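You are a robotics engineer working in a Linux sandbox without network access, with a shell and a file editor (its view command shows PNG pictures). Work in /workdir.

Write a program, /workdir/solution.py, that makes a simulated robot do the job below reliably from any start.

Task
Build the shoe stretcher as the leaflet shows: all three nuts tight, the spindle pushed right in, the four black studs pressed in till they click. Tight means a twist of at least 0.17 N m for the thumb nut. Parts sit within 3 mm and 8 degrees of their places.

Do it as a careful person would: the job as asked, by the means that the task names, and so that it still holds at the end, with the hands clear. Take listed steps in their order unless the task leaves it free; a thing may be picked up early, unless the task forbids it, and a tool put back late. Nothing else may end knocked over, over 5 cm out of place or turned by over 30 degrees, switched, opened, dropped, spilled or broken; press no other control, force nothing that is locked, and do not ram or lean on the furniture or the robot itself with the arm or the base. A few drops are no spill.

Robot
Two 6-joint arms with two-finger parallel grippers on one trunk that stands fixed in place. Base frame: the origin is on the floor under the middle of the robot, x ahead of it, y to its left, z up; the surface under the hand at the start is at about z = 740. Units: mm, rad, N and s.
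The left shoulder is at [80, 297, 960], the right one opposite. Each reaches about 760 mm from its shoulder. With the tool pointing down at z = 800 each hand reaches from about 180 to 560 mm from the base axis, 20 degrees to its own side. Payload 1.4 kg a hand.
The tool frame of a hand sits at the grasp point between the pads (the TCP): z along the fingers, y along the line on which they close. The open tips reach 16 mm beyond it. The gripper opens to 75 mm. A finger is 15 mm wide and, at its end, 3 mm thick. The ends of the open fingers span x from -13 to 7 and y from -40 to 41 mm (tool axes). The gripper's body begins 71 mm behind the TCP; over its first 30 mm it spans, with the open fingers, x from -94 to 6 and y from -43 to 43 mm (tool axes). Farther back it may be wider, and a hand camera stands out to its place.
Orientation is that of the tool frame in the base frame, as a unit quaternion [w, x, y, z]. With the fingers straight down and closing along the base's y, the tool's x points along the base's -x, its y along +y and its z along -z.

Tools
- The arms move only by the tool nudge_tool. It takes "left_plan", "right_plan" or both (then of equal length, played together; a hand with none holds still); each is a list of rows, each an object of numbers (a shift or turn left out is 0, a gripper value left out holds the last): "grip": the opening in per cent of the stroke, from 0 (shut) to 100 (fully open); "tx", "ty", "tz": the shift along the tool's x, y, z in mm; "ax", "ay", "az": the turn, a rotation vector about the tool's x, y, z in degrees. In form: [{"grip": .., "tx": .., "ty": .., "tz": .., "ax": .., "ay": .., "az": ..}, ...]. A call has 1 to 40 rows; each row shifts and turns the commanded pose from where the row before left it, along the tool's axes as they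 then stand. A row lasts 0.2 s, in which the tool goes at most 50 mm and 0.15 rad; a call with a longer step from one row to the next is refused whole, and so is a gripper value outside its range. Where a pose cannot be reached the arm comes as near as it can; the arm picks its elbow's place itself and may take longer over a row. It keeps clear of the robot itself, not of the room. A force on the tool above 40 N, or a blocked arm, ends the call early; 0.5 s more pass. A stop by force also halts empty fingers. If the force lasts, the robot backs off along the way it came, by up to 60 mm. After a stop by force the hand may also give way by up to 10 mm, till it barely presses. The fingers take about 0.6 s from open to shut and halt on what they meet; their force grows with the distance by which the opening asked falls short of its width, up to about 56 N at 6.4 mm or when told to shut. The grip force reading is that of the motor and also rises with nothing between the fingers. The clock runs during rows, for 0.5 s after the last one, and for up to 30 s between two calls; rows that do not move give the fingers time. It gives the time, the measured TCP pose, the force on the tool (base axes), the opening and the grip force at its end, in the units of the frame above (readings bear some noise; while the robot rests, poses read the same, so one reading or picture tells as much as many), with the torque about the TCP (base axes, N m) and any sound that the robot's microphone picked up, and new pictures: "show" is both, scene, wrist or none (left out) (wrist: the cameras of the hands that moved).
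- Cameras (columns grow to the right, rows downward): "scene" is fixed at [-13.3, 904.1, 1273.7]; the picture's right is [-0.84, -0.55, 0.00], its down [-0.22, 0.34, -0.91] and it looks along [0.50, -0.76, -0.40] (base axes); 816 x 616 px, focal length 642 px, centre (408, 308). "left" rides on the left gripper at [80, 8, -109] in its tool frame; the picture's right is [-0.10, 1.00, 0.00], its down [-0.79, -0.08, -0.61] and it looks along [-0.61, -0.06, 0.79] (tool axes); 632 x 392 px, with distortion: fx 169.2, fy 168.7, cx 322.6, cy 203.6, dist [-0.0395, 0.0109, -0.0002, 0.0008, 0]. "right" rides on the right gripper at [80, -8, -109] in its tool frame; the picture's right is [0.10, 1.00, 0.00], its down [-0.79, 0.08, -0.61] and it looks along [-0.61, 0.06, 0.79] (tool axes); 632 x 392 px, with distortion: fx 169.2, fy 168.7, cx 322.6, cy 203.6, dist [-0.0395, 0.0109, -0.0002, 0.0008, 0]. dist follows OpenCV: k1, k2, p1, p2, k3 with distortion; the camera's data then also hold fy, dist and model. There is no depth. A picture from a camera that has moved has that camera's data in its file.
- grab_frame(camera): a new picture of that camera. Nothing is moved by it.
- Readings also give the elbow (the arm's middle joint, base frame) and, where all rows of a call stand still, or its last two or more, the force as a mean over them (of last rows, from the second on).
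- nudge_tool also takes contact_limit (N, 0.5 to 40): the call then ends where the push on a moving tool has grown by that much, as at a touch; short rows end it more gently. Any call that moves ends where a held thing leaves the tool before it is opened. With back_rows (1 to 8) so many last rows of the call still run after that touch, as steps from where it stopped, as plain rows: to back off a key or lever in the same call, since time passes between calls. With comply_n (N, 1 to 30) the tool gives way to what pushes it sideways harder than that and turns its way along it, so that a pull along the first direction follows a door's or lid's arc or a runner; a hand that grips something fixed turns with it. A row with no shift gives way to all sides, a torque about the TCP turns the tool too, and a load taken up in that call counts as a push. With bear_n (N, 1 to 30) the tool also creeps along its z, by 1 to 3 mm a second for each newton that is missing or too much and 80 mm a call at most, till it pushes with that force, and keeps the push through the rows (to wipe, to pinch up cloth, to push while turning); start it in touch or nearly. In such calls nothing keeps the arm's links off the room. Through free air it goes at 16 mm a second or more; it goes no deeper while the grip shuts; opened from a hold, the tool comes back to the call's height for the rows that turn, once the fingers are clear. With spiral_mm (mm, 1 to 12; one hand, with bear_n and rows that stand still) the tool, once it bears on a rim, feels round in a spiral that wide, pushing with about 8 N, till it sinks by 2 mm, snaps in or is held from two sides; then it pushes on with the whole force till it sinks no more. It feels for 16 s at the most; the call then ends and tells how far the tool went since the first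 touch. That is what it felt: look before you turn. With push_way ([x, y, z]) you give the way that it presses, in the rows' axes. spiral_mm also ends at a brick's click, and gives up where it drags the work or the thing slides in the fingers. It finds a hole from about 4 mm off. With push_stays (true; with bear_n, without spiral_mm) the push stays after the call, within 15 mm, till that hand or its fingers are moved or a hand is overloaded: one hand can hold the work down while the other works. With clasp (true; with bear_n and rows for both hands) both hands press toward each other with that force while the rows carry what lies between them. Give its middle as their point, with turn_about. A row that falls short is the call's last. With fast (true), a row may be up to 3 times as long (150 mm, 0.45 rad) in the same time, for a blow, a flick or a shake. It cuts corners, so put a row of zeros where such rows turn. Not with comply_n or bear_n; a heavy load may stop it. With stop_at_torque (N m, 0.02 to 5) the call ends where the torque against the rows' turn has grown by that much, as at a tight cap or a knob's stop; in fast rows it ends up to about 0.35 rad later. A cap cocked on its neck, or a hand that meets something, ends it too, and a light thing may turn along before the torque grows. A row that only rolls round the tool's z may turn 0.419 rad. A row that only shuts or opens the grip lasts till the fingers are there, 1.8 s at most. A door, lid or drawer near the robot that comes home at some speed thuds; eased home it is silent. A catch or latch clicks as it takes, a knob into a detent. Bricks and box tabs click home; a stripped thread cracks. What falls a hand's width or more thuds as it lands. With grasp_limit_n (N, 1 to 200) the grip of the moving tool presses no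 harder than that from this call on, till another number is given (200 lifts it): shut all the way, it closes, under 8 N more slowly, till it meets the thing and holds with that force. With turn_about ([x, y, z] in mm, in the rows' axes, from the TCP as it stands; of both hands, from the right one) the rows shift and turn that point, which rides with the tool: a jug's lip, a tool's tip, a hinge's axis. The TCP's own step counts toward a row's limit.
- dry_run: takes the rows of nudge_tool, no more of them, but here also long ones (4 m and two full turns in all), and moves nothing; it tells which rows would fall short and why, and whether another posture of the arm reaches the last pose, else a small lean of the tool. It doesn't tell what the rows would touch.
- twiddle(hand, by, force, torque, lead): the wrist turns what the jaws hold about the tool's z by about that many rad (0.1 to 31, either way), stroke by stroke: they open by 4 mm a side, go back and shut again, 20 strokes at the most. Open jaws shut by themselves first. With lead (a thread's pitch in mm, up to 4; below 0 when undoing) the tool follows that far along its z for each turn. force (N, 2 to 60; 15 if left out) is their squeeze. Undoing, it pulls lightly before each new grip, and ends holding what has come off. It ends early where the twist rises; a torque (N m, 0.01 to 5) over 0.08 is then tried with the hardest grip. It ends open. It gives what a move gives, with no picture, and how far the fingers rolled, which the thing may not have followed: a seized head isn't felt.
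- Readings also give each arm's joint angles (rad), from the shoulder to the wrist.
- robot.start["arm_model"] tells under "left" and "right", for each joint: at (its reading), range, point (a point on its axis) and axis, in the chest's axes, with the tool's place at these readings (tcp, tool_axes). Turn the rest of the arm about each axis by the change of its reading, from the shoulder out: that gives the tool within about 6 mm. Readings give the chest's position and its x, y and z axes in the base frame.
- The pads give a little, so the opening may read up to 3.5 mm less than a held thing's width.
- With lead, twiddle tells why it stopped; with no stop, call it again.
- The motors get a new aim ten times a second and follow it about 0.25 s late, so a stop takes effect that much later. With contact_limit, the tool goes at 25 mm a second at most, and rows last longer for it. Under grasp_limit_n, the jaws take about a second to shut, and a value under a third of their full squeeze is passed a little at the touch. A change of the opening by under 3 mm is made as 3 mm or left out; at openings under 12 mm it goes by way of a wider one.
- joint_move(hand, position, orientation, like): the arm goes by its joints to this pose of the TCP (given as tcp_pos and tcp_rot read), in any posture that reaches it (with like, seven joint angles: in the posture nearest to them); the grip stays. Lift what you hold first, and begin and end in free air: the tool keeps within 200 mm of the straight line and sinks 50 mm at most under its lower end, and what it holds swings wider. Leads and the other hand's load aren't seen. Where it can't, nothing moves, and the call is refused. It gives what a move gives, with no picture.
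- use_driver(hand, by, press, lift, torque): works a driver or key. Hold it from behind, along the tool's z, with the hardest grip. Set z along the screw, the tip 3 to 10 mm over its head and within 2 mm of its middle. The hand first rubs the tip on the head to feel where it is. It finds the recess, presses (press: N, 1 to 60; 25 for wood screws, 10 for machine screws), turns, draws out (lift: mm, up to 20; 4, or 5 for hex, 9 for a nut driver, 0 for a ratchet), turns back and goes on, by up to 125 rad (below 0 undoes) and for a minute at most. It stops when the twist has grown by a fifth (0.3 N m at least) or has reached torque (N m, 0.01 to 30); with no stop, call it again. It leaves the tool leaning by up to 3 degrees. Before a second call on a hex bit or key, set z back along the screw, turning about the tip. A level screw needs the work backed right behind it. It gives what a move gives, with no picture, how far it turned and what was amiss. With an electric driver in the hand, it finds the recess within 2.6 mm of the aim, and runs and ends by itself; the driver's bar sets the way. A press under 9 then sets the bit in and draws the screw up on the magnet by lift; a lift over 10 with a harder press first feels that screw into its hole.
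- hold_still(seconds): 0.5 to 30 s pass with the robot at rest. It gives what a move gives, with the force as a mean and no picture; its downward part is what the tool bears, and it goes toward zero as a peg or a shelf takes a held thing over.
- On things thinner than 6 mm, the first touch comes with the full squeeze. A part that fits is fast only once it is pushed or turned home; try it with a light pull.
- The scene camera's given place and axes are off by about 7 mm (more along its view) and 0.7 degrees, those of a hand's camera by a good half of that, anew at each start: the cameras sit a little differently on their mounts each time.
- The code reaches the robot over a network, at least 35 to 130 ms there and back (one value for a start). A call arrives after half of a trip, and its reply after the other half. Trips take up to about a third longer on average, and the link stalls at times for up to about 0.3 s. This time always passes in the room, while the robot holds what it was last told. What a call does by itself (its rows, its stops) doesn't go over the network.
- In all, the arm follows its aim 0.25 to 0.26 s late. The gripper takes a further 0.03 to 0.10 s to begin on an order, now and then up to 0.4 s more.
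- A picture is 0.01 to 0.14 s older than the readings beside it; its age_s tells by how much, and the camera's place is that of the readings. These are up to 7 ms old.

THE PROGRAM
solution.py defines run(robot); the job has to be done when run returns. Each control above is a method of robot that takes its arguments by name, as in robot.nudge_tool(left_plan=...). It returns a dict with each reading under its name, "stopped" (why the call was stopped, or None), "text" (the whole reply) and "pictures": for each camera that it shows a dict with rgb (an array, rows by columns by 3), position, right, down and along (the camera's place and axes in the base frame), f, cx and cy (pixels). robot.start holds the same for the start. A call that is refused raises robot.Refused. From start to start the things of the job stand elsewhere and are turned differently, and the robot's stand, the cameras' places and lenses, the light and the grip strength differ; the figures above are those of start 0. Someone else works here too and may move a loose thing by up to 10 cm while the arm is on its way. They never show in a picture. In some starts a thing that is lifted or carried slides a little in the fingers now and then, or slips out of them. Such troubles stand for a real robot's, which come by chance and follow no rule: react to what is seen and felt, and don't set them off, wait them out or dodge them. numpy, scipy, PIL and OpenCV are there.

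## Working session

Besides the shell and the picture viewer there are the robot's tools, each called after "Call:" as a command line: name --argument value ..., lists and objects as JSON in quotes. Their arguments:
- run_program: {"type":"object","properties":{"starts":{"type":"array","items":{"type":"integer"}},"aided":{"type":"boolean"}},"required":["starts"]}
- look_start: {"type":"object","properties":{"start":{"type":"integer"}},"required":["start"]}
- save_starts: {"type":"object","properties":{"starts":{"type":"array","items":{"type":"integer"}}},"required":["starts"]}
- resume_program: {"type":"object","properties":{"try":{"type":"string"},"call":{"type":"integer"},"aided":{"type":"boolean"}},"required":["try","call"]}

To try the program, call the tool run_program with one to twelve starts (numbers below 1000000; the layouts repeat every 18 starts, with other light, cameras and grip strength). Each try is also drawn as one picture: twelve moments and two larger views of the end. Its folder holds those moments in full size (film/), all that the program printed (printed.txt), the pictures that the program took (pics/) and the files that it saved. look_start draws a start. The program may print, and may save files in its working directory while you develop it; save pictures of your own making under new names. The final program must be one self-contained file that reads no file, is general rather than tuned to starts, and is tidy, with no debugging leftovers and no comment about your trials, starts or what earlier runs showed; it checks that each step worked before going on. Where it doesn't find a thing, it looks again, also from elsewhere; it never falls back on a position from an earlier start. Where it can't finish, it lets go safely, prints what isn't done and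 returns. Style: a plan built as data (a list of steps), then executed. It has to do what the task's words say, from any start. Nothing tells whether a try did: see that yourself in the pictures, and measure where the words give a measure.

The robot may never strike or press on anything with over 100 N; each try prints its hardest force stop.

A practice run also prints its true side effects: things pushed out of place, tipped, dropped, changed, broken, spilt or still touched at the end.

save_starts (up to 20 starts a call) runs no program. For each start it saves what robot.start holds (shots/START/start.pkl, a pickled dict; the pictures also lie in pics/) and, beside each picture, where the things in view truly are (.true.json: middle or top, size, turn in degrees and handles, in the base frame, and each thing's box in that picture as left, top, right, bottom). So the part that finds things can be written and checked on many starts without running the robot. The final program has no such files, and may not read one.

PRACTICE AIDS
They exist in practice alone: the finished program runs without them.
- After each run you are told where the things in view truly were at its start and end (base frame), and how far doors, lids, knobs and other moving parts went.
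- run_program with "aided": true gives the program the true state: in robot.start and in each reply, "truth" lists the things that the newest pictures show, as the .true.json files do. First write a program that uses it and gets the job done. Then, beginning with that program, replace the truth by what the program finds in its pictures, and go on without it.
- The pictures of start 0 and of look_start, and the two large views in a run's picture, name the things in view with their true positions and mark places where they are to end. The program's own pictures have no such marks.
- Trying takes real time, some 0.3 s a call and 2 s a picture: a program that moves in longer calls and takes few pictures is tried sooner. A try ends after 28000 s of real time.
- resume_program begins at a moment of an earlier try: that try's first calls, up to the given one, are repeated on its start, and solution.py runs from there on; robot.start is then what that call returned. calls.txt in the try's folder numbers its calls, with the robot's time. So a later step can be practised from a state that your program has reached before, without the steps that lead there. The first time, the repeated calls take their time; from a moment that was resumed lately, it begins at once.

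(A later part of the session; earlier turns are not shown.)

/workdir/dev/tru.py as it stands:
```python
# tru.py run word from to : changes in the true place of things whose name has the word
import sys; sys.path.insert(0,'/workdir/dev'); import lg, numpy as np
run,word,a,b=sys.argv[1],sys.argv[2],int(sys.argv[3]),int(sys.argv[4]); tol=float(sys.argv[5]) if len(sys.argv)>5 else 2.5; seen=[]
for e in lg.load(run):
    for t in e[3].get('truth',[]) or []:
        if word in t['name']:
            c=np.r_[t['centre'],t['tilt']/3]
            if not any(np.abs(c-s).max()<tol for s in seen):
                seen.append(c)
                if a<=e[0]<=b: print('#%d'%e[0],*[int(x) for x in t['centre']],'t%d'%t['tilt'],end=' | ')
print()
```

```bash
cd /workdir; for s in 1009 1010 1014; do echo == $s; grep -E "===|LOST|FOUND|RECOV|SETB" runs/022_start$s/trace.txt | cut -c1-150; done; cat dev/pic.py dev/rp.py dev/ed.py; cat dev/cstat.py
```

```text
== 1009
=== #14 t30 drop spindle
#29 SETBACK the left hand did not get to its goal
#30 FOUND spindle [462. 111. 857.] y-84 up[-0.2 -0.2  1. ] [([454.0, 109.0, 855.0], 13)]
#30 RECOVERED spindle
#37  LOST spindle [371. 308. 749.] y90
=== #37 t72 drop nut
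#61  LOST nut [403. 175. 777.] y-5 up[0.4 0.1 0.9]
#67 FOUND nut [401. 168. 740.] y-2 [([391.0, 166.0, 747.0], 0), ([278.0, -235.0, 747.0], 0), ([380.0, -408.0, 747.0], 0)]
#76 RECOVERED nut
=== #83 t150 drop right toe
#95  LOST right toe [329. -94. 771.] y-84
#101 FOUND right toe [339. -84. 740.] y-90 [([329.0, -85.0, 758.0], 0)]
#111 RECOVERED right toe
=== #118 t221 drop stud
#132 SETBACK the right hand did not get to its goal
#133 FOUND stud [312. -52. 783.] y94 up[-0.1  0.3  1. ] [([307.0, -52.0, 792.0], 17), ([241.0, -341.0, 758.0], 0), ([244.0, -377.0, 758.0], 0), ([247.
#133 RECOVERED stud
=== #137 t254 drop link
#149  LOST link [313. 301. 792.] y8 up[0.1 0.2 1. ]
== 1010
=== #14 t30 drop heel
#26  LOST heel [305. 150. 777.] y-65 up[0.  0.3 0.9]
#30 FOUND heel [304. 162. 740.] y-66 [([300.0, 162.0, 757.0], 0)]
#39 RECOVERED heel
=== #46 t79 drop stud
#52  LOST stud [ 202. -232.  748.] y114
#52 SETBACK the stud has been moved
#59 SETBACK the right hand did not get to its goal
#67 SETBACK the right hand did not get to its goal
=== #67 t112 drop bearing
#73 SETBACK the right hand did not get to its goal
#81 SETBACK the right hand did not get to its goal
#89 SETBACK the right hand did not get to its goal
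=== #89 t139 drop link
#95 SETBACK the right hand did not get to its goal
#103 SETBACK the right hand did not get to its goal
#111 SETBACK the right hand did not get to its goal
=== #111 t166 drop left toe
#117 SETBACK the right hand did not get to its goal
#125 SETBACK the right hand did not get to its goal
#133 SETBACK the right hand did not get to its goal
=== #133 t193 drop nut
#139 SETBACK the right hand did not get to its goal
#147 SETBACK the right hand did not get to its goal
#155 SETBACK the right hand did not get to its goal
== 1014
=== #14 t30 drop link
#26  LOST link [475. 174. 795.] y9
=== #35 t66 drop stud
#48  LOST stud [350.  70. 753.] y87
#54 FOUND stud [318. 118. 748.] y9 up[ 1.  0. -0.] [([315.0, 107.0, 748.0], 90), ([240.0, -192.0, 758.0], 0), ([237.0, -228.0, 758.0], 0), ([235.0, -2
#69  LOST stud [364. -16. 748.] y90 up[1. 0. 0.]
#80 RECOVERED stud
=== #84 t151 drop left toe
#96  LOST left toe [ 552. -165.  780.] y-71
#96 SETBACK the left toe slipped out
#101 FOUND left toe [ 562. -194.  740.] y-68 [([541.0, -212.0, 758.0], 0)]
#110 RECOVERED left toe
#112  LOST left toe [ 372. -270.  760.] y-173
#112 SETBACK the left toe slipped out
#117 FOUND left toe [ 385. -258.  740.] y-179 [([363.0, -271.0, 758.0], 0)]
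#125 RECOVERED left toe
=== #132 t234 drop nut
#144  LOST nut [465. 211. 788.] y-11 up[0.  0.2 1. ]
#199 SETBACK not found: bearing
=== #199 t369 drop wedge
#246 SETBACK not found: bearing
#295 SETBACK not found: bearing
# usage: pic.py run n1 n2 ... [-c x0,y0,x1,y1] [-s scale] [-w cols]
import sys,cv2,numpy as np; sys.path.insert(0,'/workdir/dev'); import lg
a=sys.argv[1:]; opt={'-c':'190,60,450,260','-s':'2.4','-w':'2'}
for k in list(opt):
    if k in a: i=a.index(k); opt[k]=a[i+1]; del a[i:i+2]
x0,y0,x1,y1=map(int,opt['-c'].split(',')); sc=float(opt['-s']); ims=[]; L=None
for n in a:
    if '_' in n: L={e[0]:e for e in lg.load(n) if e[3].get('pictures')}; continue
    e=L[min(L,key=lambda m:abs(m-int(n)))]
    im=cv2.imdecode(list(e[3]['pictures'].values())[0]['rgb'],-1)[y0:y1,x0:x1,::-1]
    im=cv2.resize(im,None,fx=sc,fy=sc,interpolation=cv2.INTER_CUBIC); cv2.putText(im,str(e[0]),(3,18),0,.6,(0,0,255),2); ims.append(im)
w=min(int(opt['-w']),len(ims)); ims+=[ims[0]*0]*(-len(ims)%w)
cv2.imwrite('/workdir/w/a.jpg',np.vstack([np.hstack(ims[i:i+w]) for i in range(0,len(ims),w)]),[1,90])
# offline replay of a run from a checkpoint with the current dev build: rp.py run ck [python snippet file]
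import sys,os; sys.path.insert(0,'/workdir/dev'); import lg
RUN,ck=sys.argv[1],int(sys.argv[2]); os.makedirs('/workdir/w/rp',exist_ok=True); os.chdir('/workdir/w/rp')
if os.path.exists('trace.txt'): os.remove('trace.txt')
exec(open('/workdir/solution.py').read())
LOG=lg.load(RUN,True); fake=lg.Fake(LOG,ck)
def truth_at(n,kind): return [t for e in LOG if e[0]==n for t in e[3].get('truth',[]) if NAMES.get(t['name'])==kind]
if len(sys.argv)>3: exec(open(os.path.join('/workdir',sys.argv[3])).read())
try: run(fake,f'/workdir/runs/{RUN}/ck/{ck:04d}.pkl' if ck else None)
except SystemExit as e: print(e)
def sub(p,*pairs):
    p='/workdir/src/'+p; s=open(p).read()
    for a,b in pairs:
        if isinstance(a,tuple):
            i=s.index(a[0]); j=s.index(a[1],i) if a[1] else len(s); s=s[:i]+b+s[j:]
        else:
            assert s.count(a)==1,(p,a,s.count(a)); s=s.replace(a,b)
    open(p,'w').write(s)
from replay import *
exec(open('core.py').read()); exec(open('../src/lab.py').read())
import time
def alltruth(log):
    out=[]
    for n,k,r in log:
        for t in r.get('truth') or []:
            if not any(u['name']==t['name'] and norm(np.subtract(u['centre'],t['centre']))<8 for u in out): out.append(t)
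    return out
def sil(view,shape,T):
    m=np.zeros(view.size[::-1],np.uint8)
    for c in shape.corners:
        seen=carry(inverse(view.pose)@T,c)
        if seen[:,2].min()>5: cv2.fillConvexPoly(m,cv2.convexHull((view.pixels(seen)*8).astype(np.int32)),1,cv2.LINE_8,3)
    return m
if __name__=='__main__':
  data={}
  for s in range(12):
    log=load(f'018_start{s}'); fk=Fake(log); w=World(); L,R=Hand(w,'left',fk),Hand(w,'right',fk); w.arms=[L,R]
    tr=alltruth(log); seed(w,tr); t0=time.time()
    B=[truepose(t) for t in tr if t['name']=='spindle board'][0]
    print(s,[(t.kind,(inverse(B)@t.pose())[:3,3].round(1).tolist()) for t in w.things if t.kind in('link','spindle')])
    for rep in range(1):
      for n,k,r in log[1:]:
        for a in w.arms: a.read(r)
        for a in w.arms:
            p=(r.get('pictures') or {}).get(a.name)
            if not p: continue
            v=w.view(a,p); eye=v.pose[:3,3]
            ok=[t for t in sorted(w.things,key=lambda t:norm(t.pose()[:3,3]-eye)/t.shape.radius) if w.track(a,v,t,wide=False)]
            light=np.log(v.image); ms={t:sil(v,t.shape,t.pose()) for t in w.things}
            hand=sum(sil(v,*b) for b in a.bodies())>0
            g=np.mgrid[420:560:10,-250:200:10].reshape(2,-1).T; px=v.project(np.c_[g,np.full(len(g),TABLE)]); px=px[v.inside(px)].astype(int)
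            busy=cv2.dilate((sum(ms.values())+hand>0).astype(np.uint8),np.ones((9,9)))
            px=px[busy[px[:,1],px[:,0]]==0]
            if len(px)<30: continue
            ref=np.median(light[px[:,1],px[:,0]],0); data.setdefault('table',[]).append(light[px[:,1],px[:,0]]-ref); data.setdefault('ref',[]).append(ref[None])
            for t in ok:
                others=sum(m for u,m in ms.items() if u is not t and u.kind not in('board','rack'))+hand
                m=cv2.erode(ms[t],np.ones((3,3)))&(cv2.dilate((others>0).astype(np.uint8),np.ones((3,3)))==0)
                data.setdefault(t.kind,[]).append(light[m>0]-ref)
    print('  ',time.time()-t0)
  for k,d in data.items():
    d=np.vstack(d); f=np.c_[d[:,0]-d[:,2],d.mean(1),d[:,0]-2*d[:,1]+d[:,2]]
    print(f'{k:10}',len(d),*[f'{n}{np.percentile(f[:,i],[2,10,50,90,98])}' for i,n in enumerate(('warm','lev','red'))])
```

```bash
cd /workdir; export OMP_NUM_THREADS=1 OPENBLAS_NUM_THREADS=1; python dev/pic.py 022_start1009 153 156 159 022_start1014 30 33 35 -c 170,20,480,230 -s 1.4 -w 3; sed -n '/drop link/,$p' runs/022_start1009/trace.txt | cut -c1-150 | head -30; sed -n '/drop nut/,/not found/p' runs/022_start1014/trace.txt | cut -c1-150 | head -24
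```

```text
=== #137 t254 drop link
#137 plan link [537. 139. 758.] y8 left [537. 141. 771.] z[ 0.  -0.2 -1. ] yaw-82 skew0 w24 o48
#140  look l board:T0.88 link:T0.81
#142  look l link:T0.74
#144  grasped link F[1. 1. 1.] Mz0.02 w22.9 lag[-0.6  0.1 -0.4] off [ 0.4 -0.6  1. ]
#146  look l link:T0.67 (dz-0 tilt0/1)
#149  LOST link [313. 301. 792.] y8 up[0.1 0.2 1. ]
=== #132 t234 drop nut
#132 plan nut [271. -67. 740.] y-11 left [271. -67. 761.] z[ 0. -0. -1.] yaw-101 skew0 w23 o47
#135  look l nut:T0.74
#137  look l nut:T0.74
#139  grasped nut F[ 1. -1.  2.] Mz0.01 w21.6 lag[ 4.  -0.1  0.2] off [-0.1 -1.9  1.6]
#141  look l nut:T0.77 (dz-1 tilt1/1)
#144  LOST nut [465. 211. 788.] y-11 up[0.  0.2 1. ]
#148  observe ['bearing', 'nut'] False nut0.83 nut0.00 nut0.00
#148  observe ['bearing'] True 
#151  observe ['bearing', 'nut'] False nut0.00 nut0.00 nut0.41
#151  observe ['bearing'] True 
#153  observe ['bearing', 'nut'] False nut0.00 nut0.00 nut0.89
#153  observe ['bearing'] True 
#155  observe ['bearing', 'nut'] False nut0.91 nut0.00 nut0.00
#155  observe ['bearing'] True 
#159  observe ['bearing', 'nut'] False nut0.94 nut0.90 nut0.00
#159  observe ['bearing'] True 
#162  observe ['bearing', 'nut'] False nut0.76 nut0.00 nut0.78
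#162  observe ['bearing'] True 
#166  observe ['bearing', 'nut'] False nut0.00 nut0.00 nut0.00
#166  observe ['bearing'] True 
#169  observe ['bearing', 'nut'] False nut0.00 nut0.75 nut0.00
#169  observe ['bearing'] True 
#171  observe ['bearing', 'nut'] False nut0.00 nut0.00 nut0.00
```

View /workdir/w/a.jpg

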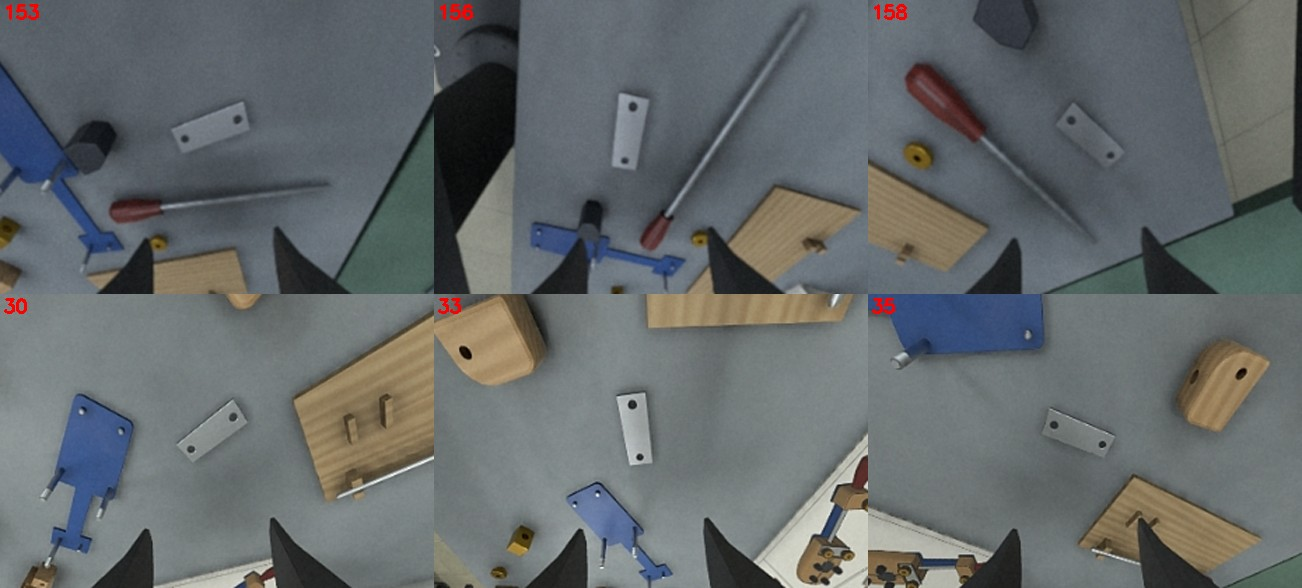

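```bash
cd /workdir; export OMP_NUM_THREADS=1 OPENBLAS_NUM_THREADS=1; python dev/tru.py 022_start1014 bearing 0 200; python dev/tru.py 022_start1014 nut 120 160;  python dev/pic.py 022_start1014 148 151 153 -c 120,0,520,260 -s 1.1 -w 3; sed -n 1,12p runs/022_start1014/trace.txt | cut -c1-200
```

```text
#0 318 16 755 t0 | #50 346 -16 755 t0 | #52 361 -32 755 t0 | #82 419 53 755 t90 | 
#140 251 -75 763 t1 | #142 253 -77 767 t0 | #143 438 195 791 t13 | #144 403 261 750 t39 | #145 405 257 747 t0 | 
#3  observe all False frame0.00 board0.00 heel0.00 right0.00 left 0.00 nut0.00 beari0.00 nut0.00 nut0.00
#5  observe all False frame0.79 board0.68 heel0.00 right0.00 left 0.00 nut0.00 beari0.00 nut0.00 nut0.00
#7  observe all False frame0.81 board0.77 heel0.81 right0.81 nut0.69 beari0.93 left 0.00 nut0.00 nut0.00 wedge0.00
#10  observe all False frame0.73 board0.00 heel0.90 right0.83 nut0.00 beari0.79 left 0.86 nut0.93 nut0.84 wedge0.92
#12  observe all False frame0.89 board0.00 heel0.00 right0.84 nut0.00 beari0.00 left 0.88 nut0.00 nut0.95 wedge0.00
#14  observe all False frame0.75 board0.00 heel0.00 right0.89 nut0.93 beari0.84 left 0.91 nut0.95 nut0.87 wedge0.00 rack0.00
=== #14 t30 drop link
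#14 plan link [508. 308. 758.] y9 left [508. 309. 771.] z[ 0. -0. -1.] yaw-81 skew0 w24 o48
#17  look l board:T0.76 link:T0.84
#19  look l link:T0.80
#21  grasped link F[ 1. -0.  2.] Mz0.00 w22.8 lag[-1.  -0.5 -1.2] off [0.3 0.4 0.2]
#23  look l link:T0.78 (dz-0 tilt0/1)
```

View /workdir/w/a.jpg

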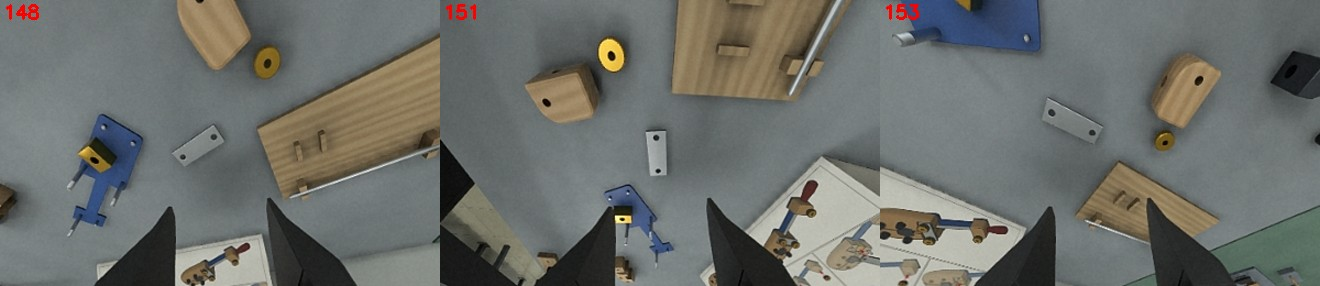

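```bash
cd /workdir; for s in 0 3 4 5 14; do echo == $s; awk '/=== .*tighten the right/{p=1} /=== .*push the spindle/{p=0} p' runs/022_start$s/trace.txt | grep -E "===|Mz" | grep -v grasped | awk '/===/{printf "\n%s:", $7; next} {match($0,/Mz[-0-9.]+/); m=substr($0,RSTART+2,RLENGTH-2); match($0,/yaw[-0-9]+/); y=substr($0,RSTART+3,RLENGTH-3); match($0,/F\[[^]]*\]/); n=split(substr($0,RSTART+2,RLENGTH-3),f," "); if (f[n]+0>7) printf " %s@%s/%d", m,y,f[n]}'; echo; done; ls runs/022_start0; cat runs/022_start0/printed.txt | tail -5
```

```text
== 0

right: 0.06@63/14 0.00@-136/12 0.01@64/14 -0.05@-119/11 0.34@-133/15
left: 0.03@68/12 0.00@-131/11 0.06@68/11 -0.01@-112/9 0.16@-127/11 0.04@68/12 0.12@67/12 0.23@53/11 0.32@45/11
heel: 0.03@84/14 0.07@-115/15 0.06@85/14 0.02@-114/14 0.01@85/16 -0.07@-103/15 0.13@-113/14 -0.03@84/15 0.01@83/17 0.24@69/12 0.20@61/12 0.29@54/12
== 3

right: 0.05@140/11 0.01@-59/11 0.05@140/13 0.06@-59/10 0.01@139/13 0.09@-59/12 0.03@139/15 0.06@-60/11 -0.03@139/15 -0.09@-44/12 0.22@-58/13 -0.02@140/13 -0.04@138/16 0.26@124/13 0.30@117/12
left: 0.04@136/12 0.03@-64/10 0.01@135/11 0.06@-64/9 -0.01@136/11 0.02@-40/9 0.24@-54/10 0.36@-62/9
heel: 0.04@59/11 0.10@-140/11 0.04@60/10 0.06@-140/9 0.00@59/10 0.00@40/10 0.40@27/8
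== 4

right: -0.02@149/13 0.05@-50/12 0.06@149/13 0.07@-50/12 -0.01@149/12 -0.05@-32/13 0.28@-46/13
left: -0.01@145/10 0.04@-54/10 0.05@144/11 -0.01@-55/11 0.04@145/11 0.05@-35/10 0.22@-49/10 0.03@145/11 0.00@144/12 0.38@131/11
heel: 0.03@62/13 0.09@-137/12 0.06@62/13 0.09@-137/12 0.03@62/11 -0.07@-122/13 0.27@-135/14 0.04@62/12 0.05@61/15 0.34@48/11
== 5

right: 0.04@54/8 -0.01@54/9 0.05@-145/8 0.05@54/9 0.02@54/9 -0.08@51/8
left: 0.04@136/11 0.08@-63/9 0.21@-30/8 0.20@-38/8
heel: 0.03@71/8 0.07@-129/8 0.07@71/10 0.03@-128/10 0.03@71/8 0.05@71/8
== 14

right: 0.00@148/11 0.04@-51/10 0.01@148/10 0.05@-51/11 0.00@148/11 -0.06@-37/9 0.21@-49/10 0.02@148/10 -0.01@146/11 0.10@131/10 0.21@84/8 0.27@77/9 0.32@69/8
left: 0.01@142/11 0.04@-57/8 0.02@142/11 0.01@-57/10 0.03@142/10 0.04@-57/9 0.01@143/10 0.05@-57/10 0.00@142/10 -0.09@-44/8 0.21@-56/11 0.03@142/11 -0.09@141/10 0.23@127/10 0.14@120/11 0.29@112/9
heel: 0.04@65/12 0.02@-134/12 0.03@65/14 0.04@-134/14 0.06@65/13 -0.07@-123/12 0.22@-132/12 0.05@66/12 0.02@62/14 0.28@49/9
calls.txt
ck
film
film.png
log.pk
pics
printed.txt
solution.py
trace.txt
v
#610 press the rear stud into the left toe block : the stud did not go right down
#674 press the front stud into the left toe block : the stud did not go right down
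ALL DONE
t 1127.3 calls 686 cpu 124
rss 645 wall 2096
```

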